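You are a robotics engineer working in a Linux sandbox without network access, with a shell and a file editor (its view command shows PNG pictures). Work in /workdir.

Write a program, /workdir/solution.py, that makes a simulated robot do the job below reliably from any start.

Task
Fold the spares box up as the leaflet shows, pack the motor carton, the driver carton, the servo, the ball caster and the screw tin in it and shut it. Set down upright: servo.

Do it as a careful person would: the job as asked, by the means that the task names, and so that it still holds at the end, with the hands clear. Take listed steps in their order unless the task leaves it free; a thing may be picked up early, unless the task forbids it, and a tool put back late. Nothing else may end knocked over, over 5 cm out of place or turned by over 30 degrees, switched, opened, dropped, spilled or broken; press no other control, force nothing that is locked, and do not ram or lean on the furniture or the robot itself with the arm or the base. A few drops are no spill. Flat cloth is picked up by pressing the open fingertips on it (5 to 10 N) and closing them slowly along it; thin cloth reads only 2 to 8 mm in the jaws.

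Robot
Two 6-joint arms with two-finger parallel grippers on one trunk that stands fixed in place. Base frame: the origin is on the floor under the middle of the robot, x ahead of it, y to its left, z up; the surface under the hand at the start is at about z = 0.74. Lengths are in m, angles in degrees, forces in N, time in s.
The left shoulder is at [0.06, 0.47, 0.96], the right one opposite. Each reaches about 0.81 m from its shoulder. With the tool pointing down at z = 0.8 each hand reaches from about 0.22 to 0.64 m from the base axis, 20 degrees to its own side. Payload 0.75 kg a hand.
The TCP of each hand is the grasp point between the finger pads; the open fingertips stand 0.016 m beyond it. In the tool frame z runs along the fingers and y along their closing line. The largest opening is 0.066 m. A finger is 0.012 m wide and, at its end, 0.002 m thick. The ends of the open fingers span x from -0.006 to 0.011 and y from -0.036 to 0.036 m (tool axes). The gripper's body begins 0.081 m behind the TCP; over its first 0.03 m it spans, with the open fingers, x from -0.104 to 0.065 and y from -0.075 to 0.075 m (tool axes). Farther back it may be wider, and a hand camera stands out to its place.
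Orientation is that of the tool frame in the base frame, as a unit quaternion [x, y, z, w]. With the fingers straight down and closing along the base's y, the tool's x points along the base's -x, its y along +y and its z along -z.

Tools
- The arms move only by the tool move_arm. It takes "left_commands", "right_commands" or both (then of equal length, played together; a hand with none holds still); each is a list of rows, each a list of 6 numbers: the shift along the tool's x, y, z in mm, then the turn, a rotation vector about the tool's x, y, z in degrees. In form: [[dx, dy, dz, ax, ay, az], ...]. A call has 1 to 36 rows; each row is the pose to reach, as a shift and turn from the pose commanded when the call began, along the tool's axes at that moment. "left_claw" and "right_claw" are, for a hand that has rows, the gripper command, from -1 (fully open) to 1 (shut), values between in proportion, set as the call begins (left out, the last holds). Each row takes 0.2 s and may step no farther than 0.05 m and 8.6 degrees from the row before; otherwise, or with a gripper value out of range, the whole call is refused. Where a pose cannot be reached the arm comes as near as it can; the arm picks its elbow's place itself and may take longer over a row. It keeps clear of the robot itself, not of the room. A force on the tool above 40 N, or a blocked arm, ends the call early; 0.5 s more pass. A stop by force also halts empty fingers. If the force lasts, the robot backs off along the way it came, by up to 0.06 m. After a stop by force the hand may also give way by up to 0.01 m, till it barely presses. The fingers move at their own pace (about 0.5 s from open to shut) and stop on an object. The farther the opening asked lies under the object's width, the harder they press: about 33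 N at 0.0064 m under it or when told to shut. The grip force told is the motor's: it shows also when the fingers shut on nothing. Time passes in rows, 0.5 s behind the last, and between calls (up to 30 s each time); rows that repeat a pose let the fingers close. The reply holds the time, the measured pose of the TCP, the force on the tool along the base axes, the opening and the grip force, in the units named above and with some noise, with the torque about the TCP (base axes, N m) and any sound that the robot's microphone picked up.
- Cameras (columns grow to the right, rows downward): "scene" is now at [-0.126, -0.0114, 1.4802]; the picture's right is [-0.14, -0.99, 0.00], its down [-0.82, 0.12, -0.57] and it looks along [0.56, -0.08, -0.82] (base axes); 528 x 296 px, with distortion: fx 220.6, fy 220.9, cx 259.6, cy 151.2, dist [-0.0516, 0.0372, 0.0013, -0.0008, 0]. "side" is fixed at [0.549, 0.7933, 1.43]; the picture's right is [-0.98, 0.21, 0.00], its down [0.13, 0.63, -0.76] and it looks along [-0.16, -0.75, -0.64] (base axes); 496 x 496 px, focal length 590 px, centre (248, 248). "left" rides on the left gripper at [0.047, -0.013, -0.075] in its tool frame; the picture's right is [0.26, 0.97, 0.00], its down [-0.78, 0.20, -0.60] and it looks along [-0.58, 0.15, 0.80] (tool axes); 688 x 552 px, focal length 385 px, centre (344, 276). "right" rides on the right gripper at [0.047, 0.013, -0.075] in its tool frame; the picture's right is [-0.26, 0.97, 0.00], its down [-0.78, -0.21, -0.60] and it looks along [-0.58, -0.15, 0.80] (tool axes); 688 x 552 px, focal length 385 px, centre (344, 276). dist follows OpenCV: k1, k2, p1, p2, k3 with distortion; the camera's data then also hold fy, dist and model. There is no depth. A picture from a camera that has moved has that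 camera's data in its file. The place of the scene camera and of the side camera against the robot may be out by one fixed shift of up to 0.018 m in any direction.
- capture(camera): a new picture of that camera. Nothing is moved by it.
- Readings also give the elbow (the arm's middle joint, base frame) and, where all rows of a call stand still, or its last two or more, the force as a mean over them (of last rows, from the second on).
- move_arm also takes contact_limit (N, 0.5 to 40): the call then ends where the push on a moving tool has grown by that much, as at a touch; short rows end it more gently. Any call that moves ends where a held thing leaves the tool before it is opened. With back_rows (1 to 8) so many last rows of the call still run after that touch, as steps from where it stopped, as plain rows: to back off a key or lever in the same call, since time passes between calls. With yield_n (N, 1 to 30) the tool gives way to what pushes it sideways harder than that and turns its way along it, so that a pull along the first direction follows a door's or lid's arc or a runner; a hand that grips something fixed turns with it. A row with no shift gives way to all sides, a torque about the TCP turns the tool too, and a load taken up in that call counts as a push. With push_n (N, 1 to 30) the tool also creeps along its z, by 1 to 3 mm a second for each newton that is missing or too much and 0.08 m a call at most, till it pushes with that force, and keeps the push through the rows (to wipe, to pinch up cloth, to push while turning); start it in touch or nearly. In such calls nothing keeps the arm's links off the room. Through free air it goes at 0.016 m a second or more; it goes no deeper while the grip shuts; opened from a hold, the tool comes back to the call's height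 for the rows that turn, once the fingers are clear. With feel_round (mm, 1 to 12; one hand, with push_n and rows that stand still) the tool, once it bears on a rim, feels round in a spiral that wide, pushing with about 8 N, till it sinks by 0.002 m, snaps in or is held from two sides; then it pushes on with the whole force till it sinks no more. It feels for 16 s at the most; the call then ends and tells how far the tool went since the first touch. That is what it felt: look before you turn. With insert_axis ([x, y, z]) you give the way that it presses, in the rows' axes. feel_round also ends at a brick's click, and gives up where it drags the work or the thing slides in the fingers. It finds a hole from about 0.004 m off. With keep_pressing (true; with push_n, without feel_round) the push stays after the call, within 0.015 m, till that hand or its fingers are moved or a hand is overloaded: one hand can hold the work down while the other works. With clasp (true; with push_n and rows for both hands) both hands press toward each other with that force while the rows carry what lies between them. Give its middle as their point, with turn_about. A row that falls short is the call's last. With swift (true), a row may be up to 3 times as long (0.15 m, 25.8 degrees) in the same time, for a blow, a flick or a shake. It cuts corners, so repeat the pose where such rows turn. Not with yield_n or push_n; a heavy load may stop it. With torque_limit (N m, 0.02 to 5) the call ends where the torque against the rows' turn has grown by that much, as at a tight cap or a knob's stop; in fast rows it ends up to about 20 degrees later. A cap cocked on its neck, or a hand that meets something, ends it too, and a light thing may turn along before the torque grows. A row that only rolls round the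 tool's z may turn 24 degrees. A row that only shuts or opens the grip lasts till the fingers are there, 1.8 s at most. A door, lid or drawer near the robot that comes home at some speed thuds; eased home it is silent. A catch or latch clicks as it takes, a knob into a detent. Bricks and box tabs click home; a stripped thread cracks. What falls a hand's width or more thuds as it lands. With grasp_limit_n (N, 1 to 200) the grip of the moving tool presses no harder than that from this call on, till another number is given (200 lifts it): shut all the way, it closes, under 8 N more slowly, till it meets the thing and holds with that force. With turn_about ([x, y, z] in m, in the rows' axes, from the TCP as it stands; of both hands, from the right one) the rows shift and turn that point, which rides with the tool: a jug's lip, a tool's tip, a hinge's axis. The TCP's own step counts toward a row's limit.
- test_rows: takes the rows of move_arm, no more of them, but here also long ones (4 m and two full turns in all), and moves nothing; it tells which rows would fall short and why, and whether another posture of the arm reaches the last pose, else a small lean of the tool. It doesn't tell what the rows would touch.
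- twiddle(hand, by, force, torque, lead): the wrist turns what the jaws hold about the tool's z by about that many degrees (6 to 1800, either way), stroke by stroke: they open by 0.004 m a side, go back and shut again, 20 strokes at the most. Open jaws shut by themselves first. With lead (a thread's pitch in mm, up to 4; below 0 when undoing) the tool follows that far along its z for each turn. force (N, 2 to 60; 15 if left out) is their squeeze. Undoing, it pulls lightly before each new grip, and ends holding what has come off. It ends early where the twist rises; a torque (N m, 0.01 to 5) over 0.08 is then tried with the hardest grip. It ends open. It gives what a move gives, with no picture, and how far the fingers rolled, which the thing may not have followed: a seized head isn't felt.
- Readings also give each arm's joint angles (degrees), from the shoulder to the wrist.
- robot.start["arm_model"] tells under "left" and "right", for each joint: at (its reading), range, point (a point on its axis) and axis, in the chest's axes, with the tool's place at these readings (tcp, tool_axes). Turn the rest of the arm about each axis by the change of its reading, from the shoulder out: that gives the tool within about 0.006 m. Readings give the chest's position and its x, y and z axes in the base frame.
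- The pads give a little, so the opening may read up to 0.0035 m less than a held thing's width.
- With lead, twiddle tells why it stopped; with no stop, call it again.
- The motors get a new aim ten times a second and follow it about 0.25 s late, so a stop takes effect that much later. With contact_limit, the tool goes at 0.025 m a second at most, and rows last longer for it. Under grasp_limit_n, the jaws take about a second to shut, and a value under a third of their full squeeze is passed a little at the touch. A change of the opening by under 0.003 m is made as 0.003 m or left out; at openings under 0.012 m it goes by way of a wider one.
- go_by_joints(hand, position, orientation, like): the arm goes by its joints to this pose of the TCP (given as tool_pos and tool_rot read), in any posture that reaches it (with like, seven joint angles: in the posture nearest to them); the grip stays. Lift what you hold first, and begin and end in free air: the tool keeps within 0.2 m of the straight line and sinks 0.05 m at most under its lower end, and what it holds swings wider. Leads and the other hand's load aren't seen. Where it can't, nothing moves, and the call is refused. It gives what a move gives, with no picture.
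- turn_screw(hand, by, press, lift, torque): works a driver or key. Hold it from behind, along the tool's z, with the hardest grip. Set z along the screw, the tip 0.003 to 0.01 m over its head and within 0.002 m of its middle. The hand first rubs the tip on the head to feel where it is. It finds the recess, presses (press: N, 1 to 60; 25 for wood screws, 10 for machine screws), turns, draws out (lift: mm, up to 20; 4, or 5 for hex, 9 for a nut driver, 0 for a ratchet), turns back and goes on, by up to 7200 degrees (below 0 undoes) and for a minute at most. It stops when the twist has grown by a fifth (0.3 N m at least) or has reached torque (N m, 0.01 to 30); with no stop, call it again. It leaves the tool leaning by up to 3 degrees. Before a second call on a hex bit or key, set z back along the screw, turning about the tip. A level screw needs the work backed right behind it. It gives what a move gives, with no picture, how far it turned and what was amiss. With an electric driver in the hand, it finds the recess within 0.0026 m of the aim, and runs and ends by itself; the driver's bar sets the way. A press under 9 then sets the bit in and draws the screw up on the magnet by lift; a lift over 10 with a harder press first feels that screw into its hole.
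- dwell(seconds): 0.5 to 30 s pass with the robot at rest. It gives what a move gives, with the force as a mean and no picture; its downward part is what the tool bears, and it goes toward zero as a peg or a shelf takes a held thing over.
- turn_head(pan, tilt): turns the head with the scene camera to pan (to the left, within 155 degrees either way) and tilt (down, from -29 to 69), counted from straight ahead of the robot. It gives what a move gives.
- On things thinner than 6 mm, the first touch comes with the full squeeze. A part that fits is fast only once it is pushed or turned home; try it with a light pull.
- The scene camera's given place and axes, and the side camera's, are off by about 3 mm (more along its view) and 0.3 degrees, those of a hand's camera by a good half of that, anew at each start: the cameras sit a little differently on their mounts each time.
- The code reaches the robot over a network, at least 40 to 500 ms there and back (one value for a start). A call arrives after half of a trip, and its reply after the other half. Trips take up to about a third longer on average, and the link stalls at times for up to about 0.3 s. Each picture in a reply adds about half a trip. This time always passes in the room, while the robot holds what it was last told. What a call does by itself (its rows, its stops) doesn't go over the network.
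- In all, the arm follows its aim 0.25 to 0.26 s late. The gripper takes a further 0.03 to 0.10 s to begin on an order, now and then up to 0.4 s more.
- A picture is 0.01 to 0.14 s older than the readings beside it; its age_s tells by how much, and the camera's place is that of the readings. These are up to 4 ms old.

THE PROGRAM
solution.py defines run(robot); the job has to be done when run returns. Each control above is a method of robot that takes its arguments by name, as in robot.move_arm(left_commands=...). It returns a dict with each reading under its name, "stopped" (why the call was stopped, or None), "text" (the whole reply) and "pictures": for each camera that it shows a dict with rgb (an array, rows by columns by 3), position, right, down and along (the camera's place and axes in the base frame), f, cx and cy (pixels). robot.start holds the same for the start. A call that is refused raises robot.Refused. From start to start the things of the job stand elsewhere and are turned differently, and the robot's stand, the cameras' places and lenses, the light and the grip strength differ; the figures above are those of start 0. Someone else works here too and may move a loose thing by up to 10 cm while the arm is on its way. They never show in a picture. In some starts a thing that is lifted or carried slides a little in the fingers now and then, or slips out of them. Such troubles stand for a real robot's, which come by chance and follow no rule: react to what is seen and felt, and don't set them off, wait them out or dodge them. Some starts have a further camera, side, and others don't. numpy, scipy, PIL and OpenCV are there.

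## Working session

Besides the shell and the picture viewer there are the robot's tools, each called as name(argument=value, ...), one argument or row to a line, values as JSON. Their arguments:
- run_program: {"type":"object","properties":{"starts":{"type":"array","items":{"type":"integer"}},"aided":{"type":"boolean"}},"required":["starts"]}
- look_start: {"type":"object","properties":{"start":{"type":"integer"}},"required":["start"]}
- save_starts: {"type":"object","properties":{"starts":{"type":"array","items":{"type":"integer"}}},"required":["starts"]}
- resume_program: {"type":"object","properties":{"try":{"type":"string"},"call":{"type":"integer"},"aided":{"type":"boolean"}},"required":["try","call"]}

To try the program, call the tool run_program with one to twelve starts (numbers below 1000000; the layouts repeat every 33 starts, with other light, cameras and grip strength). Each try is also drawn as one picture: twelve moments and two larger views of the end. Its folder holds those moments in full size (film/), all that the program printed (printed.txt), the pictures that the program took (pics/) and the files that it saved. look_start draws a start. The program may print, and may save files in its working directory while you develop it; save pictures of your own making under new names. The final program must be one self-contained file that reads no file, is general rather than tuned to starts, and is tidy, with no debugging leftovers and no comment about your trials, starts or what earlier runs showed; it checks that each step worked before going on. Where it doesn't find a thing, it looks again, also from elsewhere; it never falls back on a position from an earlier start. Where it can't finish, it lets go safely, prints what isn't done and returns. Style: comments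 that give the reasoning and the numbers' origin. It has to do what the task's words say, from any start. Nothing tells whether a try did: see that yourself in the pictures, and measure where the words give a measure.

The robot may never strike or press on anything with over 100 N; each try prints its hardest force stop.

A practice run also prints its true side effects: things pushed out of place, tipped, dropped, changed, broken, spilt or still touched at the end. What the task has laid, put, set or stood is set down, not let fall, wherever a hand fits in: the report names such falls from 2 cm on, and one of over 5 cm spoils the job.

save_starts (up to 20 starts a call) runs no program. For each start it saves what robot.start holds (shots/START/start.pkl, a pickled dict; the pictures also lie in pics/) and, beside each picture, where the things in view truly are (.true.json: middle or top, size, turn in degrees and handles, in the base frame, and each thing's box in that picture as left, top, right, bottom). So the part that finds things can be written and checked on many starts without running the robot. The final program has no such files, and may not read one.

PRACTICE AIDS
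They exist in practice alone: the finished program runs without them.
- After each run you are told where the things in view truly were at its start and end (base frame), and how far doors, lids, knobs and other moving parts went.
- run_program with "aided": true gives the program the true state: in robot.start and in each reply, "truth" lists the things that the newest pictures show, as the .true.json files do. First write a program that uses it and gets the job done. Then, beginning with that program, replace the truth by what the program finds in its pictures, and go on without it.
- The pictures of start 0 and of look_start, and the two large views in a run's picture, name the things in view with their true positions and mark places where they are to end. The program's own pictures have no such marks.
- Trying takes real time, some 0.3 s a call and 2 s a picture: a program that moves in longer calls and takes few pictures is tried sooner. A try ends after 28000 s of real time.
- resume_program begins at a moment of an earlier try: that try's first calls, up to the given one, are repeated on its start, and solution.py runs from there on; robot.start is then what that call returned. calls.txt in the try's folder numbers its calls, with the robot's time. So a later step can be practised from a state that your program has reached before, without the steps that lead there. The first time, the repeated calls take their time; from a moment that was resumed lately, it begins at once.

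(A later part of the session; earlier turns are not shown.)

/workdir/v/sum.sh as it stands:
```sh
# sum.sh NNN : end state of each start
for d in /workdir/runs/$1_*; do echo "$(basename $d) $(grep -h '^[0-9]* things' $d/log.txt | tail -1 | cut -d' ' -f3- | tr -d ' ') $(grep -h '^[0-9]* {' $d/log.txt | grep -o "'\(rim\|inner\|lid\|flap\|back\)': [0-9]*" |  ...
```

run_program(
  starts=[1017,1018,1019,1020,1021,1022,1023,1024,1025,1026,1027,1028],
  aided=true,
)

```text
start 1017: the program ran to its end; ended at 1536 s after 904 calls; force stops 0; side effects: none; picture: runs/076_start1017/film.png
truly, at the start (base frame, m): spares box middle [0.473, 0.14, 0.741], turned -6.0 degrees; motor carton middle [0.63, -0.121, 0.755], turned 129.0 degrees; spares box inside top [0.473, 0.142, 0.743], turned -6.0 degrees; driver carton middle [0.486, -0.082, 0.749], turned 173.0 degrees; servo middle [0.456, -0.159, 0.755], turned 44.0 degrees; ball caster middle [0.281, -0.181, 0.751], turned 149.0 degrees; screw tin middle [0.361, -0.147, 0.75], turned 31.0 degrees; red plug middle [0.331, -0.28, 0.746], turned -90.0 degrees; red lead middle [0.455, -0.282, 0.743]; orange plug middle [0.331, -0.325, 0.746], turned -90.0 degrees; spares box left side middle [0.359, 0.153, 0.741], turned to 0.0 degrees (shut 90.0, open 0.0); orange lead middle [0.455, -0.327, 0.743]; spares box inner wall middle [0.456, -0.009, 0.741], turned to 0.0 degrees (shut 90.0, open 0.0); spares box left front ear middle [0.348, 0.052, 0.741], turned to -0.0 degrees (shut 90.0, open 0.0); yellow plug middle [0.331, -0.37, 0.746], turned -90.0 degrees; spares box left back ear middle [0.37, 0.251, 0.741], turned to 0.0 degrees (shut 90.0, open 0.0)
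truly, at the end (base frame, m): green plug middle [0.331, -0.415, 0.746], turned -90.0 degrees; yellow plug middle [0.331, -0.37, 0.746], turned -90.0 degrees; green lead middle [0.455, -0.417, 0.743]; orange plug middle [0.331, -0.325, 0.746], turned -90.0 degrees; yellow lead middle [0.455, -0.372, 0.743]; orange lead middle [0.455, -0.327, 0.743]; red plug middle [0.331, -0.28, 0.746], turned -90.0 degrees; red lead middle [0.455, -0.282, 0.743]; green plug middle [0.579, -0.415, 0.746], turned -90.0 degrees; yellow plug middle [0.579, -0.37, 0.746], turned -90.0 degrees; orange t-shirt middle [0.533, 0.74, 0.77], its own corners (two of the hem, then the upper outer ends) [[0.455, 0.761, 0.742], [0.522, 0.711, 0.745], [0.521, 0.654, 0.741], [0.478, 0.829, 0.741]], the middle of its top edge [0.632, 0.715, 0.749], 18% lying open; orange plug middle [0.579, -0.325, 0.746], turned -90.0 degrees; red plug middle [0.579, -0.28, 0.746], turned -90.0 degrees
truly, parts that move: spares box left side turns from 90 (shut) to 0 (open) degrees: 0 at the start, -0.1 to 130.6 on the way, 89.2 at the end; spares box inner wall turns from 90 (shut) to 0 (open) degrees: 0 at the start, 0 to 109.5 on the way, 96 at the end; spares box left front ear turns from 90 (shut) to 0 (open) degrees: -0 at the start, -1.5 to 140 on the way, 89.6 at the end; spares box left back ear turns from 90 (shut) to 0 (open) degrees: 0 at the start, 0 to 142.4 on the way, 89.3 at the end; spares box wall top turns from 90 (shut) to 0 (open) degrees: -0 at the start, -0.1 to 97.4 on the way, 84.5 at the end; spares box left lid wing turns from 90 (shut) to 0 (open) degrees: 0 at the start, -0.1 to 143.9 on the way, 87.5 at the end; spares box lid flap turns from 90 (shut) to 0 (open) degrees: 0 at the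 start, -14.4 to 103.5 on the way, 84.9 at the end; spares box back wall turns from 90 (shut) to 0 (open) degrees: -0 at the start, -2.4 to 90.6 on the way, 87.2 at the end
beginning the step anew: stopped in row 5 (right hand): the held thing left the tool; the commanded pose is now the measured one

start 1018: the program ran to its end; ended at 1468 s after 850 calls; force stops 0; side effects: none; picture: runs/076_start1018/film.png
truly, at the start (base frame, m): spares box middle [0.441, 0.067, 0.741], turned 1.0 degrees; motor carton middle [0.566, -0.214, 0.755], turned -89.0 degrees; spares box inside top [0.441, 0.069, 0.743], turned 1.0 degrees; driver carton middle [0.663, -0.211, 0.749], turned -44.0 degrees; servo middle [0.453, -0.246, 0.755], turned 126.0 degrees; ball caster middle [0.46, -0.176, 0.751], turned -131.0 degrees; screw tin middle [0.315, -0.143, 0.75], turned 30.0 degrees; red lead middle [0.455, -0.332, 0.743]; orange lead middle [0.455, -0.377, 0.743]; yellow lead middle [0.455, -0.422, 0.743]; spares box left side middle [0.326, 0.064, 0.741], turned to 0.0 degrees (shut 90.0, open 0.0); red plug middle [0.331, -0.33, 0.746], turned -90.0 degrees; orange plug middle [0.331, -0.375, 0.746], turned -90.0 degrees; green lead middle [0.455, -0.467, 0.743]; yellow plug middle [0.331, -0.42, 0.746], turned -90.0 degrees; spares box left front ear middle [0.329, -0.037, 0.741], turned to -0.0 degrees (shut 90.0, open 0.0)
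truly, at the end (base frame, m): green plug middle [0.331, -0.465, 0.746], turned -90.0 degrees; yellow plug middle [0.331, -0.42, 0.746], turned -90.0 degrees; orange plug middle [0.331, -0.375, 0.746], turned -90.0 degrees; green lead middle [0.455, -0.467, 0.743]; yellow lead middle [0.455, -0.422, 0.743]; red plug middle [0.331, -0.33, 0.746], turned -90.0 degrees; orange lead middle [0.455, -0.377, 0.743]; red lead middle [0.455, -0.332, 0.743]; orange t-shirt middle [0.533, 0.69, 0.77], its own corners (two of the hem, then the upper outer ends) [[0.456, 0.71, 0.742], [0.522, 0.661, 0.745], [0.521, 0.604, 0.741], [0.478, 0.779, 0.741]], the middle of its top edge [0.632, 0.665, 0.749], 18% lying open; green plug middle [0.579, -0.465, 0.746], turned -90.0 degrees; yellow plug middle [0.579, -0.42, 0.746], turned -90.0 degrees; orange plug middle [0.579, -0.375, 0.746], turned -90.0 degrees; red plug middle [0.579, -0.33, 0.746], turned -90.0 degrees
truly, parts that move: spares box left side turns from 90 (shut) to 0 (open) degrees: 0 at the start, -0.1 to 130.4 on the way, 89.1 at the end; spares box left front ear turns from 90 (shut) to 0 (open) degrees: -0 at the start, -1.4 to 141.5 on the way, 89.6 at the end; spares box lid flap turns from 90 (shut) to 0 (open) degrees: 0 at the start, -14.6 to 105.1 on the way, 85.2 at the end; spares box back wall turns from 90 (shut) to 0 (open) degrees: -0 at the start, -2.4 to 90.6 on the way, 87.2 at the end; spares box left back ear turns from 90 (shut) to 0 (open) degrees: 0 at the start, 0 to 142.3 on the way, 89.3 at the end; spares box lid turns from 90 (shut) to 0 (open) degrees: 0 at the start, -6.8 to 92.8 on the way, 92.8 at the end; spares box left lid wing turns from 90 (shut) to 0 (open) degrees: 0 at the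 start, -0.2 to 143.9 on the way, 87.5 at the end; spares box right back ear turns from 90 (shut) to 0 (open) degrees: 0 at the start, 0 to 142.2 on the way, 89.3 at the end

start 1019: the program ran to its end; ended at 2124 s after 1337 calls; force stops 0; side effects: none; picture: runs/076_start1019/film.png
truly, at the start (base frame, m): spares box middle [0.437, 0.299, 0.741], turned 24.0 degrees; motor carton middle [0.531, -0.027, 0.755], turned -164.0 degrees; spares box inside top [0.437, 0.301, 0.743], turned 24.0 degrees; driver carton middle [0.383, -0.127, 0.749], turned 79.0 degrees; servo middle [0.551, 0.057, 0.755], turned -178.0 degrees; ball caster middle [0.271, 0.001, 0.751], turned 55.0 degrees; screw tin middle [0.399, -0.011, 0.75], turned 163.0 degrees; spares box back wall middle [0.397, 0.39, 0.741], turned to -0.0 degrees (shut 90.0, open 0.0); spares box right back ear middle [0.501, 0.436, 0.741], turned to 0.0 degrees (shut 90.0, open 0.0); spares box right side middle [0.541, 0.346, 0.741], turned to 0.0 degrees (shut 90.0, open 0.0); spares box lid middle [0.358, 0.475, 0.741], turned to -0.0 degrees (shut 90.0, open 0.0); spares box right lid wing middle [0.452, 0.521, 0.741], turned to 0.0 degrees (shut 90.0, open 0.0); spares box left back ear middle [0.293, 0.342, 0.741], turned to 0.0 degrees (shut 90.0, open 0.0); spares box left side middle [0.333, 0.252, 0.741], turned to 0.0 degrees (shut 90.0, open 0.0); spares box front wall middle [0.478, 0.208, 0.741], turned to -0.0 degrees (shut 90.0, open 0.0); leaflet middle [0.709, 0.3, 0.873], turned -86.0 degrees
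truly, at the end (base frame, m): spares box middle [0.354, 0.002, 0.741], turned 0.0 degrees; motor carton middle [0.409, 0.014, 0.758], turned -90.0 degrees; spares box inside top [0.354, 0.003, 0.743], turned 0.0 degrees; driver carton middle [0.312, -0.017, 0.752], turned 92.0 degrees; servo middle [0.292, -0.149, 0.75], turned 90.0 degrees; ball caster middle [0.363, 0.046, 0.754], turned 37.0 degrees; screw tin middle [0.311, 0.04, 0.753], turned -144.0 degrees; red plug middle [0.334, -0.18, 0.746], turned -90.0 degrees; orange plug middle [0.331, -0.225, 0.746], turned -90.0 degrees; spares box left front ear middle [0.291, -0.071, 0.765], turned to 89.8 degrees (shut 90.0, open 0.0); yellow plug middle [0.331, -0.27, 0.746], turned -90.0 degrees; spares box wall top middle [0.354, -0.072, 0.787], turned to 81.3 degrees (shut 90.0, open 0.0); spares box front wall middle [0.354, -0.075, 0.764], turned to 89.4 degrees (shut 90.0, open 0.0); spares box inner wall middle [0.354, -0.068, 0.765], turned to 97.7 degrees (shut 90.0, open 0.0); green plug middle [0.331, -0.315, 0.746], turned -90.0 degrees; spares box left side middle [0.262, 0.002, 0.764], turned to 88.6 degrees (shut 90.0, open 0.0)
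truly, parts that move: spares box back wall turns from 90 (shut) to 0 (open) degrees: -0 at the start, -11.3 to 82.2 on the way, 36.4 at the end; spares box right back ear turns from 90 (shut) to 0 (open) degrees: 0 at the start, -4.3 to 141.4 on the way, 84.1 at the end; spares box right side turns from 90 (shut) to 0 (open) degrees: 0 at the start, -0.1 to 131.4 on the way, 88.7 at the end; spares box lid turns from 90 (shut) to 0 (open) degrees: -0 at the start, -4.5 to 6 on the way, 0.9 at the end; spares box right lid wing turns from 90 (shut) to 0 (open) degrees: 0 at the start, 0 to 144.1 on the way, 86 at the end; spares box left back ear turns from 90 (shut) to 0 (open) degrees: 0 at the start, 0 to 142.2 on the way, 84.4 at the end; spares box left side turns from 90 (shut) to 0 (open) degrees: 0 at the start, -0.1 to 130.4 on the way, 88.6 at the end; spares box front wall turns from 90 (shut) to 0 (open) degrees: -0 at the start, -1.3 to 91.2 on the way, 89.4 at the end
beginning the step anew: stopped in row 16 (right hand): the held thing left the tool; the commanded pose is now the measured one
beginning the step anew: the fingers do not get down beside the servo

start 1020: the program ran to its end; ended at 1521 s after 804 calls; force stops 0; side effects: none; picture: runs/076_start1020/film.png
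truly, at the start (base frame, m): spares box middle [0.416, -0.039, 0.741], turned 6.0 degrees; motor carton middle [0.556, -0.265, 0.755], turned 115.0 degrees; spares box inside top [0.416, -0.037, 0.743], turned 6.0 degrees; driver carton middle [0.462, -0.276, 0.749], turned 13.0 degrees; servo middle [0.66, -0.171, 0.755], turned 114.0 degrees; ball caster middle [0.66, -0.259, 0.751], turned 177.0 degrees; screw tin middle [0.301, -0.25, 0.75], turned -87.0 degrees; spares box left back ear middle [0.293, 0.048, 0.741], turned to 0.0 degrees (shut 90.0, open 0.0); spares box back wall middle [0.407, 0.06, 0.741], turned to -0.0 degrees (shut 90.0, open 0.0); spares box left side middle [0.303, -0.05, 0.741], turned to 0.0 degrees (shut 90.0, open 0.0); spares box left lid wing middle [0.294, 0.146, 0.741], turned to 0.0 degrees (shut 90.0, open 0.0); spares box lid middle [0.397, 0.154, 0.741], turned to 0.0 degrees (shut 90.0, open 0.0); spares box front wall middle [0.426, -0.138, 0.741], turned to -0.0 degrees (shut 90.0, open 0.0); spares box left front ear middle [0.313, -0.151, 0.741], turned to -0.0 degrees (shut 90.0, open 0.0); spares box right back ear middle [0.52, 0.07, 0.741], turned to 0.0 degrees (shut 90.0, open 0.0); spares box right side middle [0.53, -0.028, 0.741], turned to 0.0 degrees (shut 90.0, open 0.0)
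truly, at the end (base frame, m): green plug middle [0.331, -0.515, 0.746], turned -90.0 degrees; yellow plug middle [0.331, -0.47, 0.746], turned -90.0 degrees; orange plug middle [0.331, -0.425, 0.746], turned -90.0 degrees; red plug middle [0.331, -0.38, 0.746], turned -90.0 degrees; green lead middle [0.455, -0.517, 0.743]; yellow lead middle [0.455, -0.472, 0.743]; orange lead middle [0.455, -0.427, 0.743]; red lead middle [0.455, -0.382, 0.743]; orange t-shirt middle [0.533, 0.64, 0.77], its own corners (two of the hem, then the upper outer ends) [[0.456, 0.66, 0.742], [0.522, 0.611, 0.745], [0.521, 0.554, 0.741], [0.478, 0.729, 0.741]], the middle of its top edge [0.632, 0.615, 0.749], 18% lying open; green plug middle [0.579, -0.515, 0.746], turned -90.0 degrees; yellow plug middle [0.579, -0.47, 0.746], turned -90.0 degrees; orange plug middle [0.579, -0.425, 0.746], turned -90.0 degrees; red plug middle [0.579, -0.38, 0.746], turned -90.0 degrees
truly, parts that move: spares box left back ear turns from 90 (shut) to 0 (open) degrees: 0 at the start, 0 to 142.4 on the way, 89.9 at the end; spares box back wall turns from 90 (shut) to 0 (open) degrees: -0 at the start, -1.3 to 90.6 on the way, 87.5 at the end; spares box left side turns from 90 (shut) to 0 (open) degrees: 0 at the start, -0.1 to 130.6 on the way, 88.7 at the end; spares box left lid wing turns from 90 (shut) to 0 (open) degrees: 0 at the start, -0.2 to 143.6 on the way, 87.5 at the end; spares box lid turns from 90 (shut) to 0 (open) degrees: 0 at the start, -3.1 to 93.1 on the way, 93.1 at the end; spares box front wall turns from 90 (shut) to 0 (open) degrees: -0 at the start, -0.8 to 90.8 on the way, 89.4 at the end; spares box left front ear turns from 90 (shut) to 0 (open) degrees: -0 at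 the start, -1.3 to 141.8 on the way, 89.6 at the end; spares box right back ear turns from 90 (shut) to 0 (open) degrees: 0 at the start, -4.1 to 142 on the way, 90.3 at the end

start 1021: the program ran to its end; ended at 2198 s after 1480 calls; force stops 0; side effects: none; picture: runs/076_start1021/film.png
truly, at the start (base frame, m): spares box middle [0.383, 0.235, 0.741], turned 16.0 degrees; motor carton middle [0.547, -0.06, 0.755], turned 22.0 degrees; spares box inside top [0.383, 0.237, 0.743], turned 16.0 degrees; driver carton middle [0.403, -0.006, 0.749], turned -151.0 degrees; servo middle [0.293, -0.127, 0.755], turned 9.0 degrees; ball caster middle [0.275, -0.001, 0.751], turned 32.0 degrees; screw tin middle [0.381, -0.098, 0.75], turned -97.0 degrees; red plug middle [0.281, -0.18, 0.746], turned -90.0 degrees; red lead middle [0.405, -0.182, 0.743]; spares box front wall middle [0.411, 0.14, 0.741], turned to -0.0 degrees (shut 90.0, open 0.0); spares box left side middle [0.274, 0.203, 0.741], turned to 0.0 degrees (shut 90.0, open 0.0); orange plug middle [0.281, -0.225, 0.746], turned -90.0 degrees; orange lead middle [0.405, -0.227, 0.743]; spares box wall top middle [0.418, 0.115, 0.741], turned to -0.0 degrees (shut 90.0, open 0.0); spares box left front ear middle [0.302, 0.105, 0.741], turned to -0.0 degrees (shut 90.0, open 0.0); spares box inner wall middle [0.425, 0.09, 0.741], turned to 0.0 degrees (shut 90.0, open 0.0)
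truly, at the end (base frame, m): spares box middle [0.356, 0.001, 0.741], turned 0.0 degrees; motor carton middle [0.406, 0.008, 0.758], turned 91.0 degrees; spares box inside top [0.356, 0.002, 0.743], turned 0.0 degrees; driver carton middle [0.31, -0.02, 0.752], turned -89.0 degrees; servo middle [0.459, -0.141, 0.75], turned 180.0 degrees; ball caster middle [0.362, 0.044, 0.754], turned 32.0 degrees; screw tin middle [0.31, 0.036, 0.753], turned -103.0 degrees; red lead middle [0.405, -0.182, 0.743]; spares box wall top middle [0.356, -0.073, 0.787], turned to 80.7 degrees (shut 90.0, open 0.0); spares box right front ear middle [0.42, -0.072, 0.765], turned to 89.6 degrees (shut 90.0, open 0.0); orange lead middle [0.405, -0.227, 0.743]; spares box front wall middle [0.356, -0.076, 0.764], turned to 89.4 degrees (shut 90.0, open 0.0); spares box inner wall middle [0.356, -0.069, 0.765], turned to 98.3 degrees (shut 90.0, open 0.0); yellow lead middle [0.405, -0.272, 0.743]; red plug middle [0.529, -0.18, 0.746], turned -90.0 degrees; orange plug middle [0.529, -0.225, 0.746], turned -90.0 degrees
truly, parts that move: spares box front wall turns from 90 (shut) to 0 (open) degrees: -0 at the start, -1.8 to 91.3 on the way, 89.4 at the end; spares box left side turns from 90 (shut) to 0 (open) degrees: 0 at the start, -0.1 to 130.4 on the way, 88.7 at the end; spares box wall top turns from 90 (shut) to 0 (open) degrees: -0 at the start, -0.1 to 96.5 on the way, 80.7 at the end; spares box left front ear turns from 90 (shut) to 0 (open) degrees: -0 at the start, -1.5 to 141.8 on the way, 89.6 at the end; spares box inner wall turns from 90 (shut) to 0 (open) degrees: 0 at the start, 0 to 109.1 on the way, 98.3 at the end; spares box lid flap turns from 90 (shut)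 to 0 (open) degrees: 0 at the start, -14.6 to 103.1 on the way, 60.3 at the end; spares box lid turns from 90 (shut) to 0 (open) degrees: 0 at the start, -0.7 to 6.3 on the way, 4 at the end; spares box right lid wing turns from 90 (shut) to 0 (open) degrees: 0 at the start, 0 to 144.6 on the way, 86.3 at the end

start 1022: the program ran to its end; ended at 1680 s after 1032 calls; force stops 0; side effects: none; picture: runs/076_start1022/film.png
truly, at the start (base frame, m): spares box middle [0.447, 0.084, 0.741], turned -22.0 degrees; motor carton middle [0.628, -0.182, 0.755], turned 50.0 degrees; spares box inside top [0.448, 0.086, 0.743], turned -22.0 degrees; driver carton middle [0.606, -0.079, 0.749], turned -125.0 degrees; servo middle [0.356, -0.121, 0.755], turned 23.0 degrees; ball caster middle [0.466, -0.192, 0.751], turned 38.0 degrees; screw tin middle [0.373, -0.19, 0.75], turned -13.0 degrees; spares box left side middle [0.341, 0.126, 0.741], turned to 0.0 degrees (shut 90.0, open 0.0); spares box left front ear middle [0.303, 0.032, 0.741], turned to -0.0 degrees (shut 90.0, open 0.0); spares box left back ear middle [0.377, 0.218, 0.741], turned to 0.0 degrees (shut 90.0, open 0.0); red plug middle [0.381, -0.28, 0.746], turned -90.0 degrees; spares box front wall middle [0.41, -0.008, 0.741], turned to -0.0 degrees (shut 90.0, open 0.0); spares box back wall middle [0.484, 0.176, 0.741], turned to -0.0 degrees (shut 90.0, open 0.0); spares box wall top middle [0.401, -0.032, 0.741], turned to -0.0 degrees (shut 90.0, open 0.0); orange plug middle [0.381, -0.325, 0.746], turned -90.0 degrees; spares box inner wall middle [0.391, -0.056, 0.741], turned to 0.0 degrees (shut 90.0, open 0.0)
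truly, at the end (base frame, m): spares box middle [0.373, 0.041, 0.741], turned 0.0 degrees; motor carton middle [0.424, 0.047, 0.758], turned 91.0 degrees; spares box inside top [0.373, 0.043, 0.743], turned 0.0 degrees; driver carton middle [0.328, 0.022, 0.752], turned -90.0 degrees; servo middle [0.379, 0.021, 0.753], turned 90.0 degrees; ball caster middle [0.379, 0.08, 0.754], turned 53.0 degrees; screw tin middle [0.328, 0.079, 0.753], turned -44.0 degrees; red plug middle [0.381, -0.28, 0.746], turned -90.0 degrees; orange plug middle [0.381, -0.325, 0.746], turned -90.0 degrees; yellow plug middle [0.381, -0.37, 0.746], turned -90.0 degrees; green plug middle [0.381, -0.415, 0.746], turned -90.0 degrees; spares box left front ear middle [0.31, -0.032, 0.765], turned to 89.6 degrees (shut 90.0, open 0.0); spares box lid flap middle [0.374, 0.262, 0.876], turned to 59.8 degrees (shut 90.0, open 0.0); spares box wall top middle [0.373, -0.032, 0.787], turned to 80.7 degrees (shut 90.0, open 0.0); spares box front wall middle [0.373, -0.035, 0.764], turned to 89.4 degrees (shut 90.0, open 0.0); spares box inner wall middle [0.373, -0.028, 0.765], turned to 98.3 degrees (shut 90.0, open 0.0)
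truly, parts that move: spares box left side turns from 90 (shut) to 0 (open) degrees: 0 at the start, 0 to 131.3 on the way, 88.7 at the end; spares box left front ear turns from 90 (shut) to 0 (open) degrees: -0 at the start, -0.8 to 140.7 on the way, 89.6 at the end; spares box left back ear turns from 90 (shut) to 0 (open) degrees: 0 at the start, 0 to 142.2 on the way, 83.9 at the end; spares box front wall turns from 90 (shut) to 0 (open) degrees: -0 at the start, -0.2 to 91.2 on the way, 89.4 at the end; spares box back wall turns from 90 (shut) to 0 (open) degrees: -0 at the start, -2.3 to 82.7 on the way, 35 at the end; spares box wall top turns from 90 (shut) to 0 (open) degrees: -0 at the start, -0.1 to 96.6 on the way, 80.7 at the end; spares box inner wall turns from 90 (shut) to 0 (open) degrees: 0 at the start, 0 to 108.9 on the way, 98.3 at the end; spares box left lid wing turns from 90 (shut) to 0 (open) degrees: 0 at the start, 0 to 145.3 on the way, 86.7 at the end
beginning the step anew: the box has been moved
beginning the step anew: the servo has been moved

start 1023: the program ran to its end; ended at 1904 s after 1164 calls; force stops 0; side effects: none; picture: runs/076_start1023/film.png
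truly, at the start (base frame, m): spares box middle [0.387, 0.093, 0.741], turned -21.0 degrees; motor carton middle [0.637, -0.116, 0.755], turned 4.0 degrees; spares box inside top [0.388, 0.095, 0.743], turned -21.0 degrees; driver carton middle [0.627, -0.183, 0.749], turned 158.0 degrees; servo middle [0.398, -0.131, 0.755], turned -71.0 degrees; ball caster middle [0.308, -0.104, 0.751], turned -174.0 degrees; screw tin middle [0.315, -0.173, 0.75], turned 165.0 degrees; red lead middle [0.455, -0.282, 0.743]; red plug middle [0.331, -0.28, 0.746], turned -90.0 degrees; orange lead middle [0.455, -0.327, 0.743]; orange plug middle [0.331, -0.325, 0.746], turned -90.0 degrees; yellow lead middle [0.455, -0.372, 0.743]; spares box left side middle [0.28, 0.133, 0.741], turned to 0.0 degrees (shut 90.0, open 0.0); yellow plug middle [0.331, -0.37, 0.746], turned -90.0 degrees; spares box back wall middle [0.422, 0.186, 0.741], turned to -0.0 degrees (shut 90.0, open 0.0); spares box front wall middle [0.352, 0.0, 0.741], turned to -0.0 degrees (shut 90.0, open 0.0)
truly, at the end (base frame, m): spares box middle [0.359, -0.002, 0.741], turned -1.0 degrees; motor carton middle [0.411, 0.004, 0.758], turned 91.0 degrees; spares box inside top [0.359, -0.001, 0.743], turned -1.0 degrees; driver carton middle [0.312, -0.024, 0.752], turned -91.0 degrees; servo middle [0.367, -0.022, 0.753], turned -92.0 degrees; ball caster middle [0.364, 0.037, 0.754], turned -169.0 degrees; screw tin middle [0.313, 0.035, 0.753], turned 135.0 degrees; spares box wall top middle [0.358, -0.076, 0.787], turned to 79.7 degrees (shut 90.0, open 0.0); spares box inner wall middle [0.358, -0.072, 0.766], turned to 99.2 degrees (shut 90.0, open 0.0); spares box front wall middle [0.358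, -0.079, 0.764], turned to 89.5 degrees (shut 90.0, open 0.0); spares box right front ear middle [0.421, -0.077, 0.765], turned to 89.6 degrees (shut 90.0, open 0.0); spares box right side middle [0.451, -0.004, 0.764], turned to 88.7 degrees (shut 90.0, open 0.0); spares box left front ear middle [0.294, -0.075, 0.765], turned to 89.9 degrees (shut 90.0, open 0.0); spares box left side middle [0.267, -0.001, 0.764], turned to 88.5 degrees (shut 90.0, open 0.0); spares box right back ear middle [0.426, 0.073, 0.764], turned to 84.1 degrees (shut 90.0, open 0.0); spares box back wall middle [0.36, 0.092, 0.755], turned to 36.1 degrees (shut 90.0, open 0.0)
truly, parts that move: spares box left side turns from 90 (shut) to 0 (open) degrees: 0 at the start, -0.2 to 130.2 on the way, 88.5 at the end; spares box back wall turns from 90 (shut) to 0 (open) degrees: -0 at the start, -8.7 to 81.5 on the way, 36.1 at the end; spares box front wall turns from 90 (shut) to 0 (open) degrees: -0 at the start, -1.9 to 91 on the way, 89.5 at the end; spares box left lid wing turns from 90 (shut) to 0 (open) degrees: 0 at the start, -0.4 to 142.4 on the way, 84.9 at the end; spares box lid flap turns from 90 (shut) to 0 (open) degrees: 0 at the start, -13.1 to 103.8 on the way, 61.1 at the end; spares box left back ear turns from 90 (shut) to 0 (open) degrees: 0 at the start, 0 to 142.3 on the way, 84.1 at the end; spares box lid turns from 90 (shut) to 0 (open) degrees: 0 at the start, -4.8 to 4.1 on the way, 0.8 at the end; spares box right back ear turns from 90 (shut) to 0 (open) degrees: 0 at the start, 0 to 141.5 on the way, 84.1 at the end
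beginning the step anew: the servo has been moved
beginning the step anew: the servo has been moved
beginning the step anew: the servo has been moved
beginning the step anew: a pose is out of reach
beginning the step anew: the screw tin has been moved
beginning the step anew: the screw tin has been moved
beginning the step anew: the screw tin has been moved
beginning the step anew: the ball caster has been moved
beginning the step anew: the ball caster has been moved
beginning the step anew: the ball caster has been moved
beginning the step anew: the ball caster has been moved
beginning the step anew: the ball caster has been moved
beginning the step anew: the ball caster has been moved
beginning the step anew: the ball caster has been moved
beginning the step anew: the ball caster has been moved
beginning the step anew: the ball caster has been moved
beginning the step anew: the ball caster has been moved

start 1024: the program ran to its end; ended at 1548 s after 860 calls; force stops 0; side effects: none; picture: runs/076_start1024/film.png
truly, at the start (base frame, m): spares box middle [0.421, 0.02, 0.741], turned -11.0 degrees; motor carton middle [0.689, -0.227, 0.755], turned 96.0 degrees; spares box inside top [0.422, 0.022, 0.743], turned -11.0 degrees; driver carton middle [0.583, -0.258, 0.749], turned -175.0 degrees; servo middle [0.5, -0.241, 0.755], turned -101.0 degrees; ball caster middle [0.375, -0.223, 0.751], turned -18.0 degrees; screw tin middle [0.277, -0.206, 0.75], turned 168.0 degrees; spares box left side middle [0.309, 0.042, 0.741], turned to 0.0 degrees (shut 90.0, open 0.0); spares box left front ear middle [0.29, -0.058, 0.741], turned to -0.0 degrees (shut 90.0, open 0.0); spares box front wall middle [0.402, -0.077, 0.741],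 turned to -0.0 degrees (shut 90.0, open 0.0); spares box wall top middle [0.398, -0.103, 0.741], turned to -0.0 degrees (shut 90.0, open 0.0); spares box left back ear middle [0.329, 0.139, 0.741], turned to 0.0 degrees (shut 90.0, open 0.0); spares box back wall middle [0.44, 0.118, 0.741], turned to -0.0 degrees (shut 90.0, open 0.0); spares box inner wall middle [0.393, -0.128, 0.741], turned to 0.0 degrees (shut 90.0, open 0.0); spares box right side middle [0.534, -0.002, 0.741], turned to 0.0 degrees (shut 90.0, open 0.0); spares box right front ear middle [0.514, -0.102, 0.741], turned to -0.0 degrees (shut 90.0, open 0.0)
truly, at the end (base frame, m): green plug middle [0.331, -0.515, 0.746], turned -90.0 degrees; yellow plug middle [0.331, -0.47, 0.746], turned -90.0 degrees; orange plug middle [0.331, -0.425, 0.746], turned -90.0 degrees; red plug middle [0.331, -0.38, 0.746], turned -90.0 degrees; green lead middle [0.455, -0.517, 0.743]; yellow lead middle [0.455, -0.472, 0.743]; orange lead middle [0.455, -0.427, 0.743]; red lead middle [0.455, -0.382, 0.743]; orange t-shirt middle [0.533, 0.64, 0.77], its own corners (two of the hem, then the upper outer ends) [[0.456, 0.66, 0.742], [0.522, 0.611, 0.745], [0.521, 0.554, 0.741], [0.478, 0.729, 0.741]], the middle of its top edge [0.632, 0.615, 0.749], 18% lying open; green plug middle [0.579, -0.515, 0.746], turned -90.0 degrees; yellow plug middle [0.579, -0.47, 0.746], turned -90.0 degrees; orange plug middle [0.579, -0.425, 0.746], turned -90.0 degrees; red plug middle [0.579, -0.38, 0.746], turned -90.0 degrees
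truly, parts that move: spares box left side turns from 90 (shut) to 0 (open) degrees: 0 at the start, -0.1 to 130.5 on the way, 89.2 at the end; spares box left front ear turns from 90 (shut) to 0 (open) degrees: -0 at the start, -1.4 to 141.2 on the way, 89.6 at the end; spares box front wall turns from 90 (shut) to 0 (open) degrees: -0 at the start, -1.2 to 91 on the way, 89.4 at the end; spares box wall top turns from 90 (shut) to 0 (open) degrees: -0 at the start, -0.2 to 97.1 on the way, 84.6 at the end; spares box left back ear turns from 90 (shut) to 0 (open) degrees: 0 at the start, 0 to 142.4 on the way, 89.3 at the end; spares box back wall turns from 90 (shut) to 0 (open) degrees: -0 at the start, -1.7 to 90.6 on the way, 87.3 at the end; spares box inner wall turns from 90 (shut) to 0 (open) degrees: 0 at the start, 0 to 110.6 on the way, 95.9 at the end; spares box right side turns from 90 (shut) to 0 (open) degrees: 0 at the start, -0.1 to 131.3 on the way, 89.2 at the end
beginning the step anew: stopped in row 5 (right hand): the held thing left the tool; the commanded pose is now the measured one

start 1025: the program ran to its end; ended at 1443 s after 869 calls; force stops 0; side effects: none; picture: runs/076_start1025/film.png
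truly, at the start (base frame, m): spares box middle [0.472, 0.051, 0.741], turned 7.0 degrees; motor carton middle [0.593, -0.204, 0.755], turned 101.0 degrees; spares box inside top [0.471, 0.053, 0.743], turned 7.0 degrees; driver carton middle [0.699, -0.168, 0.749], turned -162.0 degrees; servo middle [0.515, -0.177, 0.755], turned -170.0 degrees; ball caster middle [0.365, -0.178, 0.751], turned -113.0 degrees; screw tin middle [0.309, -0.072, 0.75], turned -150.0 degrees; spares box left side middle [0.358, 0.037, 0.741], turned to 0.0 degrees (shut 90.0, open 0.0); spares box left back ear middle [0.346, 0.135, 0.741], turned to 0.0 degrees (shut 90.0, open 0.0); spares box left front ear middle [0.371, -0.064, 0.741], turned to -0.0 degrees (shut 90.0, open 0.0); spares box back wall middle [0.459, 0.15, 0.741], turned to -0.0 degrees (shut 90.0, open 0.0); red plug middle [0.331, -0.28, 0.746], turned -90.0 degrees; spares box left lid wing middle [0.344, 0.233, 0.741], turned to 0.0 degrees (shut 90.0, open 0.0); red lead middle [0.455, -0.282, 0.743]; orange plug middle [0.331, -0.325, 0.746], turned -90.0 degrees; spares box front wall middle [0.484, -0.047, 0.741], turned to -0.0 degrees (shut 90.0, open 0.0)
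truly, at the end (base frame, m): green plug middle [0.331, -0.415, 0.746], turned -90.0 degrees; yellow plug middle [0.331, -0.37, 0.746], turned -90.0 degrees; green lead middle [0.455, -0.417, 0.743]; orange plug middle [0.331, -0.325, 0.746], turned -90.0 degrees; yellow lead middle [0.455, -0.372, 0.743]; orange lead middle [0.455, -0.327, 0.743]; red plug middle [0.331, -0.28, 0.746], turned -90.0 degrees; red lead middle [0.455, -0.282, 0.743]; green plug middle [0.579, -0.415, 0.746], turned -90.0 degrees; yellow plug middle [0.579, -0.37, 0.746], turned -90.0 degrees; orange t-shirt middle [0.533, 0.74, 0.77], its own corners (two of the hem, then the upper outer ends) [[0.455, 0.761, 0.742], [0.522, 0.711, 0.745], [0.521, 0.654, 0.741], [0.478, 0.829, 0.741]], the middle of its top edge [0.632, 0.715, 0.749], 18% lying open; orange plug middle [0.579, -0.325, 0.746], turned -90.0 degrees; red plug middle [0.579, -0.28, 0.746], turned -90.0 degrees
truly, parts that move: spares box left side turns from 90 (shut) to 0 (open) degrees: 0 at the start, -0.1 to 130.6 on the way, 89.1 at the end; spares box left back ear turns from 90 (shut) to 0 (open) degrees: 0 at the start, 0 to 142.4 on the way, 89.4 at the end; spares box left front ear turns from 90 (shut) to 0 (open) degrees: -0 at the start, -1.3 to 141.2 on the way, 89.6 at the end; spares box back wall turns from 90 (shut) to 0 (open) degrees: -0 at the start, -1.5 to 90.6 on the way, 87.2 at the end; spares box left lid wing turns from 90 (shut) to 0 (open) degrees: 0 at the start, -0.2 to 143.9 on the way, 87.5 at the end; spares box front wall turns from 90 (shut) to 0 (open) degrees: -0 at the start, -0.6 to 91.1 on the way, 89.4 at the end; spares box inner wall turns from 90 (shut) to 0 (open) degrees: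 0 at the start, 0 to 108.7 on the way, 96.1 at the end; spares box wall top turns from 90 (shut) to 0 (open) degrees: -0 at the start, -0.1 to 96.6 on the way, 84.4 at the end
beginning the step anew: stopped in row 13 (right hand): the held thing left the tool; the commanded pose is now the measured one

start 1026: the program ran to its end; ended at 1712 s after 880 calls; force stops 0; side effects: none; picture: runs/076_start1026/film.png
truly, at the start (base frame, m): spares box middle [0.398, 0.08, 0.741], turned 22.0 degrees; motor carton middle [0.649, -0.155, 0.755], turned 26.0 degrees; spares box inside top [0.397, 0.082, 0.743], turned 22.0 degrees; driver carton middle [0.488, -0.167, 0.749], turned 162.0 degrees; servo middle [0.308, -0.098, 0.755], turned -99.0 degrees; ball caster middle [0.373, -0.154, 0.751], turned -132.0 degrees; screw tin middle [0.305, -0.167, 0.75], turned -6.0 degrees; spares box back wall middle [0.36, 0.172, 0.741], turned to -0.0 degrees (shut 90.0, open 0.0); spares box left back ear middle [0.255, 0.128, 0.741], turned to 0.0 degrees (shut 90.0, open 0.0); spares box left side middle [0.292, 0.037, 0.741], turned to 0.0 degrees (shut 90.0, open 0.0); spares box lid middle [0.325, 0.259, 0.741], turned to 0.0 degrees (shut 90.0, open 0.0); spares box left lid wing middle [0.227, 0.222, 0.741], turned to 0.0 degrees (shut 90.0, open 0.0); red plug middle [0.331, -0.28, 0.746], turned -90.0 degrees; spares box right back ear middle [0.466, 0.214, 0.741], turned to 0.0 degrees (shut 90.0, open 0.0); spares box front wall middle [0.436, -0.012, 0.741], turned to -0.0 degrees (shut 90.0, open 0.0); spares box right side middle [0.504, 0.123, 0.741], turned to 0.0 degrees (shut 90.0, open 0.0)
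truly, at the end (base frame, m): green plug middle [0.331, -0.415, 0.746], turned -90.0 degrees; yellow plug middle [0.331, -0.37, 0.746], turned -90.0 degrees; green lead middle [0.455, -0.417, 0.743]; orange plug middle [0.331, -0.325, 0.746], turned -90.0 degrees; yellow lead middle [0.455, -0.372, 0.743]; orange lead middle [0.455, -0.327, 0.743]; red plug middle [0.331, -0.28, 0.746], turned -90.0 degrees; red lead middle [0.455, -0.282, 0.743]; green plug middle [0.579, -0.415, 0.746], turned -90.0 degrees; yellow plug middle [0.579, -0.37, 0.746], turned -90.0 degrees; orange t-shirt middle [0.533, 0.74, 0.77], its own corners (two of the hem, then the upper outer ends) [[0.456, 0.76, 0.742], [0.522, 0.711, 0.745], [0.521, 0.654, 0.741], [0.478, 0.829, 0.741]], the middle of its top edge [0.632, 0.715, 0.749], 18% lying open; orange plug middle [0.579, -0.325, 0.746], turned -90.0 degrees; red plug middle [0.579, -0.28, 0.746], turned -90.0 degrees
truly, parts that move: spares box back wall turns from 90 (shut) to 0 (open) degrees: -0 at the start, -3.6 to 90.6 on the way, 87.2 at the end; spares box left back ear turns from 90 (shut) to 0 (open) degrees: 0 at the start, 0 to 142.4 on the way, 89.5 at the end; spares box left side turns from 90 (shut) to 0 (open) degrees: 0 at the start, -0.2 to 130.7 on the way, 89.2 at the end; spares box lid turns from 90 (shut) to 0 (open) degrees: 0 at the start, -4.3 to 93.4 on the way, 93.4 at the end; spares box left lid wing turns from 90 (shut) to 0 (open) degrees: 0 at the start, -0.4 to 143.6 on the way, 87.5 at the end; spares box right back ear turns from 90 (shut) to 0 (open) degrees: 0 at the start, 0 to 142.2 on the way, 89.5 at the end; spares box front wall turns from 90 (shut) to 0 (open) degrees: -0 at the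 start, -2.1 to 91 on the way, 89.4 at the end; spares box right side turns from 90 (shut) to 0 (open) degrees: 0 at the start, 0 to 131.4 on the way, 89.2 at the end

start 1027: the program ran to its end; ended at 1538 s after 865 calls; force stops 0; side effects: none; picture: runs/076_start1027/film.png
truly, at the start (base frame, m): spares box middle [0.455, 0.121, 0.741], turned -3.0 degrees; motor carton middle [0.686, -0.187, 0.755], turned -177.0 degrees; spares box inside top [0.455, 0.123, 0.743], turned -3.0 degrees; driver carton middle [0.459, -0.131, 0.749], turned -146.0 degrees; servo middle [0.539, -0.195, 0.755], turned 156.0 degrees; ball caster middle [0.307, -0.09, 0.751], turned -121.0 degrees; screw tin middle [0.303, -0.192, 0.75], turned 107.0 degrees; spares box left front ear middle [0.335, 0.026, 0.741], turned to -0.0 degrees (shut 90.0, open 0.0); red plug middle [0.331, -0.28, 0.746], turned -90.0 degrees; spares box left side middle [0.341, 0.128, 0.741], turned to 0.0 degrees (shut 90.0, open 0.0); orange plug middle [0.331, -0.325, 0.746], turned -90.0 degrees; red lead middle [0.455, -0.282, 0.743]; spares box front wall middle [0.449, 0.022, 0.741], turned to -0.0 degrees (shut 90.0, open 0.0); spares box left back ear middle [0.347, 0.227, 0.741], turned to 0.0 degrees (shut 90.0, open 0.0); spares box wall top middle [0.447, -0.004, 0.741], turned to -0.0 degrees (shut 90.0, open 0.0); yellow plug middle [0.331, -0.37, 0.746], turned -90.0 degrees
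truly, at the end (base frame, m): green plug middle [0.331, -0.415, 0.746], turned -90.0 degrees; yellow plug middle [0.331, -0.37, 0.746], turned -90.0 degrees; green lead middle [0.455, -0.417, 0.743]; orange plug middle [0.331, -0.325, 0.746], turned -90.0 degrees; yellow lead middle [0.455, -0.372, 0.743]; orange lead middle [0.455, -0.327, 0.743]; red plug middle [0.331, -0.28, 0.746], turned -90.0 degrees; red lead middle [0.455, -0.282, 0.743]; green plug middle [0.579, -0.415, 0.746], turned -90.0 degrees; yellow plug middle [0.579, -0.37, 0.746], turned -90.0 degrees; orange t-shirt middle [0.533, 0.74, 0.77], its own corners (two of the hem, then the upper outer ends) [[0.456, 0.76, 0.742], [0.522, 0.711, 0.745], [0.521, 0.654, 0.741], [0.478, 0.829, 0.741]], the middle of its top edge [0.632, 0.715, 0.749], 18% lying open; orange plug middle [0.579, -0.325, 0.746], turned -90.0 degrees; red plug middle [0.579, -0.28, 0.746], turned -90.0 degrees
truly, parts that move: spares box left front ear turns from 90 (shut) to 0 (open) degrees: -0 at the start, -1.4 to 141 on the way, 89.6 at the end; spares box left side turns from 90 (shut) to 0 (open) degrees: 0 at the start, 0 to 130.4 on the way, 89.1 at the end; spares box front wall turns from 90 (shut) to 0 (open) degrees: -0 at the start, -0.6 to 91.4 on the way, 89.4 at the end; spares box left back ear turns from 90 (shut) to 0 (open) degrees: 0 at the start, 0 to 142.4 on the way, 89.5 at the end; spares box wall top turns from 90 (shut) to 0 (open) degrees: -0 at the start, -0.1 to 93.6 on the way, 84.7 at the end; spares box lid flap turns from 90 (shut) to 0 (open) degrees: 0 at the start, -15.5 to 105.4 on the way, 85.1 at the end; spares box left lid wing turns from 90 (shut) to 0 (open) degrees: 0 at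 the start, -0.2 to 145.5 on the way, 87.5 at the end; spares box lid turns from 90 (shut) to 0 (open) degrees: 0 at the start, -2.1 to 93 on the way, 93 at the end

start 1028: the program ran to its end; ended at 1810 s after 1137 calls; force stops 0; side effects: none; picture: runs/076_start1028/film.png
truly, at the start (base frame, m): spares box middle [0.438, 0.201, 0.741], turned -5.0 degrees; motor carton middle [0.546, -0.03, 0.755], turned -141.0 degrees; spares box inside top [0.438, 0.203, 0.743], turned -5.0 degrees; driver carton middle [0.542, -0.123, 0.749], turned 169.0 degrees; servo middle [0.29, -0.106, 0.755], turned -46.0 degrees; ball caster middle [0.398, -0.022, 0.751], turned 10.0 degrees; screw tin middle [0.466, -0.104, 0.75], turned 69.0 degrees; spares box left front ear middle [0.316, 0.109, 0.741], turned to -0.0 degrees (shut 90.0, open 0.0); spares box left side middle [0.324, 0.211, 0.741], turned to 0.0 degrees (shut 90.0, open 0.0); spares box front wall middle [0.429, 0.102, 0.741], turned to -0.0 degrees (shut 90.0, open 0.0); spares box wall top middle [0.427, 0.077, 0.741], turned to -0.0 degrees (shut 90.0, open 0.0); spares box inner wall middle [0.425, 0.051, 0.741], turned to 0.0 degrees (shut 90.0, open 0.0); spares box left back ear middle [0.332, 0.309, 0.741], turned to 0.0 degrees (shut 90.0, open 0.0); red plug middle [0.331, -0.23, 0.746], turned -90.0 degrees; spares box back wall middle [0.446, 0.3, 0.741], turned to -0.0 degrees (shut 90.0, open 0.0); spares box right front ear middle [0.543, 0.091, 0.741], turned to -0.0 degrees (shut 90.0, open 0.0)
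truly, at the end (base frame, m): spares box middle [0.359, 0.039, 0.741], turned -1.0 degrees; motor carton middle [0.411, 0.043, 0.758], turned -92.0 degrees; spares box inside top [0.359, 0.04, 0.743], turned -1.0 degrees; driver carton middle [0.308, 0.021, 0.752], turned -90.0 degrees; servo middle [0.362, 0.021, 0.753], turned 89.0 degrees; ball caster middle [0.365, 0.08, 0.754], turned 9.0 degrees; screw tin middle [0.312, 0.074, 0.753], turned 82.0 degrees; red plug middle [0.331, -0.23, 0.746], turned -90.0 degrees; orange plug middle [0.331, -0.275, 0.746], turned -90.0 degrees; yellow plug middle [0.331, -0.32, 0.746], turned -90.0 degrees; spares box left front ear middle [0.294, -0.034, 0.765], turned to 89.6 degrees (shut 90.0, open 0.0); green plug middle [0.331, -0.365, 0.746], turned -90.0 degrees; spares box front wall middle [0.357, -0.038, 0.764], turned to 89.4 degrees (shut 90.0, open 0.0); spares box wall top middle [0.358, -0.035, 0.787], turned to 80.2 degrees (shut 90.0, open 0.0); spares box inner wall middle [0.358, -0.031, 0.766], turned to 98.7 degrees (shut 90.0, open 0.0); red lead middle [0.455, -0.232, 0.743]
truly, parts that move: spares box left front ear turns from 90 (shut) to 0 (open) degrees: -0 at the start, -1.9 to 140.6 on the way, 89.6 at the end; spares box left side turns from 90 (shut) to 0 (open) degrees: 0 at the start, -0.1 to 130.8 on the way, 88.6 at the end; spares box front wall turns from 90 (shut) to 0 (open) degrees: -0 at the start, -0.4 to 90.9 on the way, 89.4 at the end; spares box wall top turns from 90 (shut) to 0 (open) degrees: -0 at the start, -0.1 to 96.2 on the way, 80.2 at the end; spares box inner wall turns from 90 (shut) to 0 (open) degrees: 0 at the start, 0 to 109 on the way, 98.7 at the end; spares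 box left back ear turns from 90 (shut) to 0 (open) degrees: 0 at the start, 0 to 142.8 on the way, 84.3 at the end; spares box back wall turns from 90 (shut) to 0 (open) degrees: -0 at the start, -1.3 to 82 on the way, 36.1 at the end; spares box right front ear turns from 90 (shut) to 0 (open) degrees: -0 at the start, -0.9 to 140.3 on the way, 89.6 at the end
beginning the step anew: the box has been moved
beginning the step anew: the servo is not between the fingers
beginning the step anew: the servo has been moved
beginning the step anew: the servo has been moved
beginning the step anew: the servo has been moved
beginning the step anew: the servo has been moved
beginning the step anew: the servo has been moved
beginning the step anew: the servo is not between the fingers
```

```bash
cd /workdir; sh v/sum.sh 076; for s in 1017 1018 1020 1024 1025 1026 1027; do echo == $s; grep "SABO\|TOPPLE\|sabot\|before home\|[0-9] home\|entered" runs/076_start$s/log.txt | cut -c1-140; done
```

```text
076_start1017 screw[-47,39,13]ball[6,42,14]motor[50,6,18]drive[-46,-20,12]servo[5,-21,13]t90 inner:96 rim:84 flap:85 back:87 lid:93  1U t1806 cpu89
076_start1018 screw[-46,35,13]ball[6,38,14]motor[52,9,18]drive[-46,-21,12]servo[5,-20,13]t90 flap:85 back:87 lid:93 rim:85 inner:96  0U t1658 cpu74
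076_start1019 screw[-43,38,13]ball[9,44,14]motor[55,12,18]drive[-42,-19,12]servo[-62,-151,10]t90  2U t2424 cpu170
076_start1020 screw[-44,35,13]ball[7,40,14]motor[53,7,18]drive[-45,-23,12]servo[7,-23,18] back:88 lid:93 inner:93 rim:88 flap:85  0U t1693 cpu82
076_start1021   0U t2493 cpu192
076_start1022 screw[-45,38,13]ball[6,39,14]motor[51,6,18]drive[-45,-19,12]servo[6,-20,13]t90  2U t1850 cpu102
076_start1023 screw[-47,38,13]ball[74,-200,11]motor[277,-114,15]drive[267,-181,9]servo[21,-173,15]  17U t2139 cpu120
076_start1024 screw[-46,39,13]ball[7,43,14]motor[53,7,18]drive[-46,-24,12]servo[7,-21,13]t90 rim:85 back:87 inner:96 flap:85 lid:93  1U t1744 cpu85
076_start1025 screw[-46,36,13]ball[7,40,14]motor[53,9,18]drive[-44,-20,12]servo[6,-21,13]t90 back:87 inner:96 rim:84 flap:85 lid:93  1U t1660 cpu80
076_start1026 screw[-46,39,13]ball[8,40,14]motor[52,10,18]drive[-49,-18,12]servo[4,-16,13]t90 back:87 lid:93 flap:85 inner:94 rim:87  0U t1877 cpu78
076_start1027 screw[-48,37,13]ball[5,39,14]motor[51,7,18]drive[-50,-20,12]servo[2,-21,13]t90 rim:85 flap:85 lid:93 inner:96 back:87  0U t1718 cpu75
076_start1028 screw[-48,34,13]ball[5,41,14]motor[52,5,18]drive[-51,-19,12]servo[3,-18,13]t90  8U t1977 cpu121
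== 1017
763 TOPPLED servo 90 [ 0.443 -0.144  0.75 ] 51.0
785 SABOTAGE servo laid in (0.364 0.002 1) 
878 entered (0.360 0.000 -1) tip[-1, -39, 59] F[-6, -13, 4] w48.3 
879 before home (0.360 0.000 -1) tip[-2, -46, 63] F[-11, -16, 1] w47.9 flap=91 lid=85
880 SABOTAGE (0.360 0.000 -1) tip[0, -47, 78] F[0, -2, -3] w47.5 
885 home (0.360 0.000 -1) tip[1, -55, 44] F[8, 12, -4] w66.1 
== 1018
687 TOPPLE parks
716 TOPPLED servo 90 [ 0.46  -0.256  0.75 ] -148.0
736 SABOTAGE servo laid in (0.361 0.002 0) 
823 entered (0.360 -0.001 0) tip[1, -39, 59] F[2, -3, 1] w47.7 
824 before home (0.360 -0.001 0) tip[0, -45, 63] F[-6, -10, 4] w47.7 flap=92 back=87 lid=84
825 SABOTAGE (0.360 -0.001 0) tip[0, -46, 78] F[2, 0, -2] w47.4 
830 home (0.360 -0.001 0) tip[1, -55, 44] F[-5, -5, -2] w65.9 
== 1020
655 TOPPLE parks
673 TOPPLE parks
690 TOPPLE parks
705 TOPPLE failed
705 no servo sabotage (0.358 0.002 0) 
777 entered (0.356 0.000 -1) tip[0, -39, 58] F[14, 8, -3] w48.1 
778 before home (0.356 0.000 -1) tip[0, -44, 66] F[-10, -12, 2] w47.5 flap=91
779 SABOTAGE (0.356 0.000 -1) tip[0, -45, 79] F[7, 10, 0] w47.5 
784 home (0.356 -0.001 -1) tip[-2, -56, 44] F[-2, -3, -1] w65.9 
== 1024
736 TOPPLED servo 90 [ 0.484 -0.237  0.75 ] -101.0
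756 SABOTAGE servo laid in (0.358 0.003 0) 
833 entered (0.359 0.001 0) tip[1, -39, 58] F[-9, -18, 3] w48.0 
834 before home (0.359 0.001 0) tip[-1, -44, 65] F[-11, -15, 2] w47.5 back=87 flap=92
835 SABOTAGE (0.359 0.001 0) tip[1, -46, 80] F[2, 2, -1] w47.3 flap=91 lid=84
840 home (0.359 0.001 0) tip[0, -56, 43] F[4, 6, 0] w66.0 
== 1025
726 TOPPLED servo 90 [ 0.519 -0.193  0.75 ] -174.0
746 SABOTAGE servo laid in (0.360 0.004 0) 
841 entered (0.361 0.001 0) tip[0, -39, 58] F[10, 4, 2] w47.3 
842 before home (0.361 0.001 0) tip[-1, -46, 63] F[-11, -16, 2] w46.8 flap=91 lid=84
843 SABOTAGE (0.361 0.001 0) tip[0, -45, 79] F[5, 7, -1] w46.5 
848 home (0.361 0.001 0) tip[-2, -56, 44] F[0, 0, -6] w65.5 
== 1026
738 TOPPLED servo 90 [ 0.426 -0.214  0.75 ] -149.0
758 SABOTAGE servo laid in (0.360 0.002 1) 
854 entered (0.358 0.001 -1) tip[-1, -39, 60] F[-4, -11, 3] w47.8 
855 before home (0.358 0.001 -1) tip[-1, -44, 64] F[-9, -11, 3] w47.6 lid=84 flap=92
856 SABOTAGE (0.358 0.001 -1) tip[1, -46, 80] F[-4, -5, -2] w47.5 
861 home (0.358 0.001 -1) tip[0, -56, 44] F[11, 13, -5] w66.0 
== 1027
694 TOPPLE parks
728 TOPPLED servo 90 [ 0.556 -0.209  0.75 ] -170.0
748 SABOTAGE servo laid in (0.363 0.000 1) 
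838 entered (0.360 0.000 0) tip[0, -39, 57] F[-2, -9, 6] w47.9 
839 before home (0.360 0.000 0) tip[-2, -45, 62] F[-10, -15, 2] w47.6 flap=91 lid=85
840 SABOTAGE (0.360 0.000 0) tip[0, -46, 80] F[0, 0, -1] w47.3 
845 home (0.360 0.000 0) tip[0, -56, 44] F[2, 3, 0] w66.1 
```

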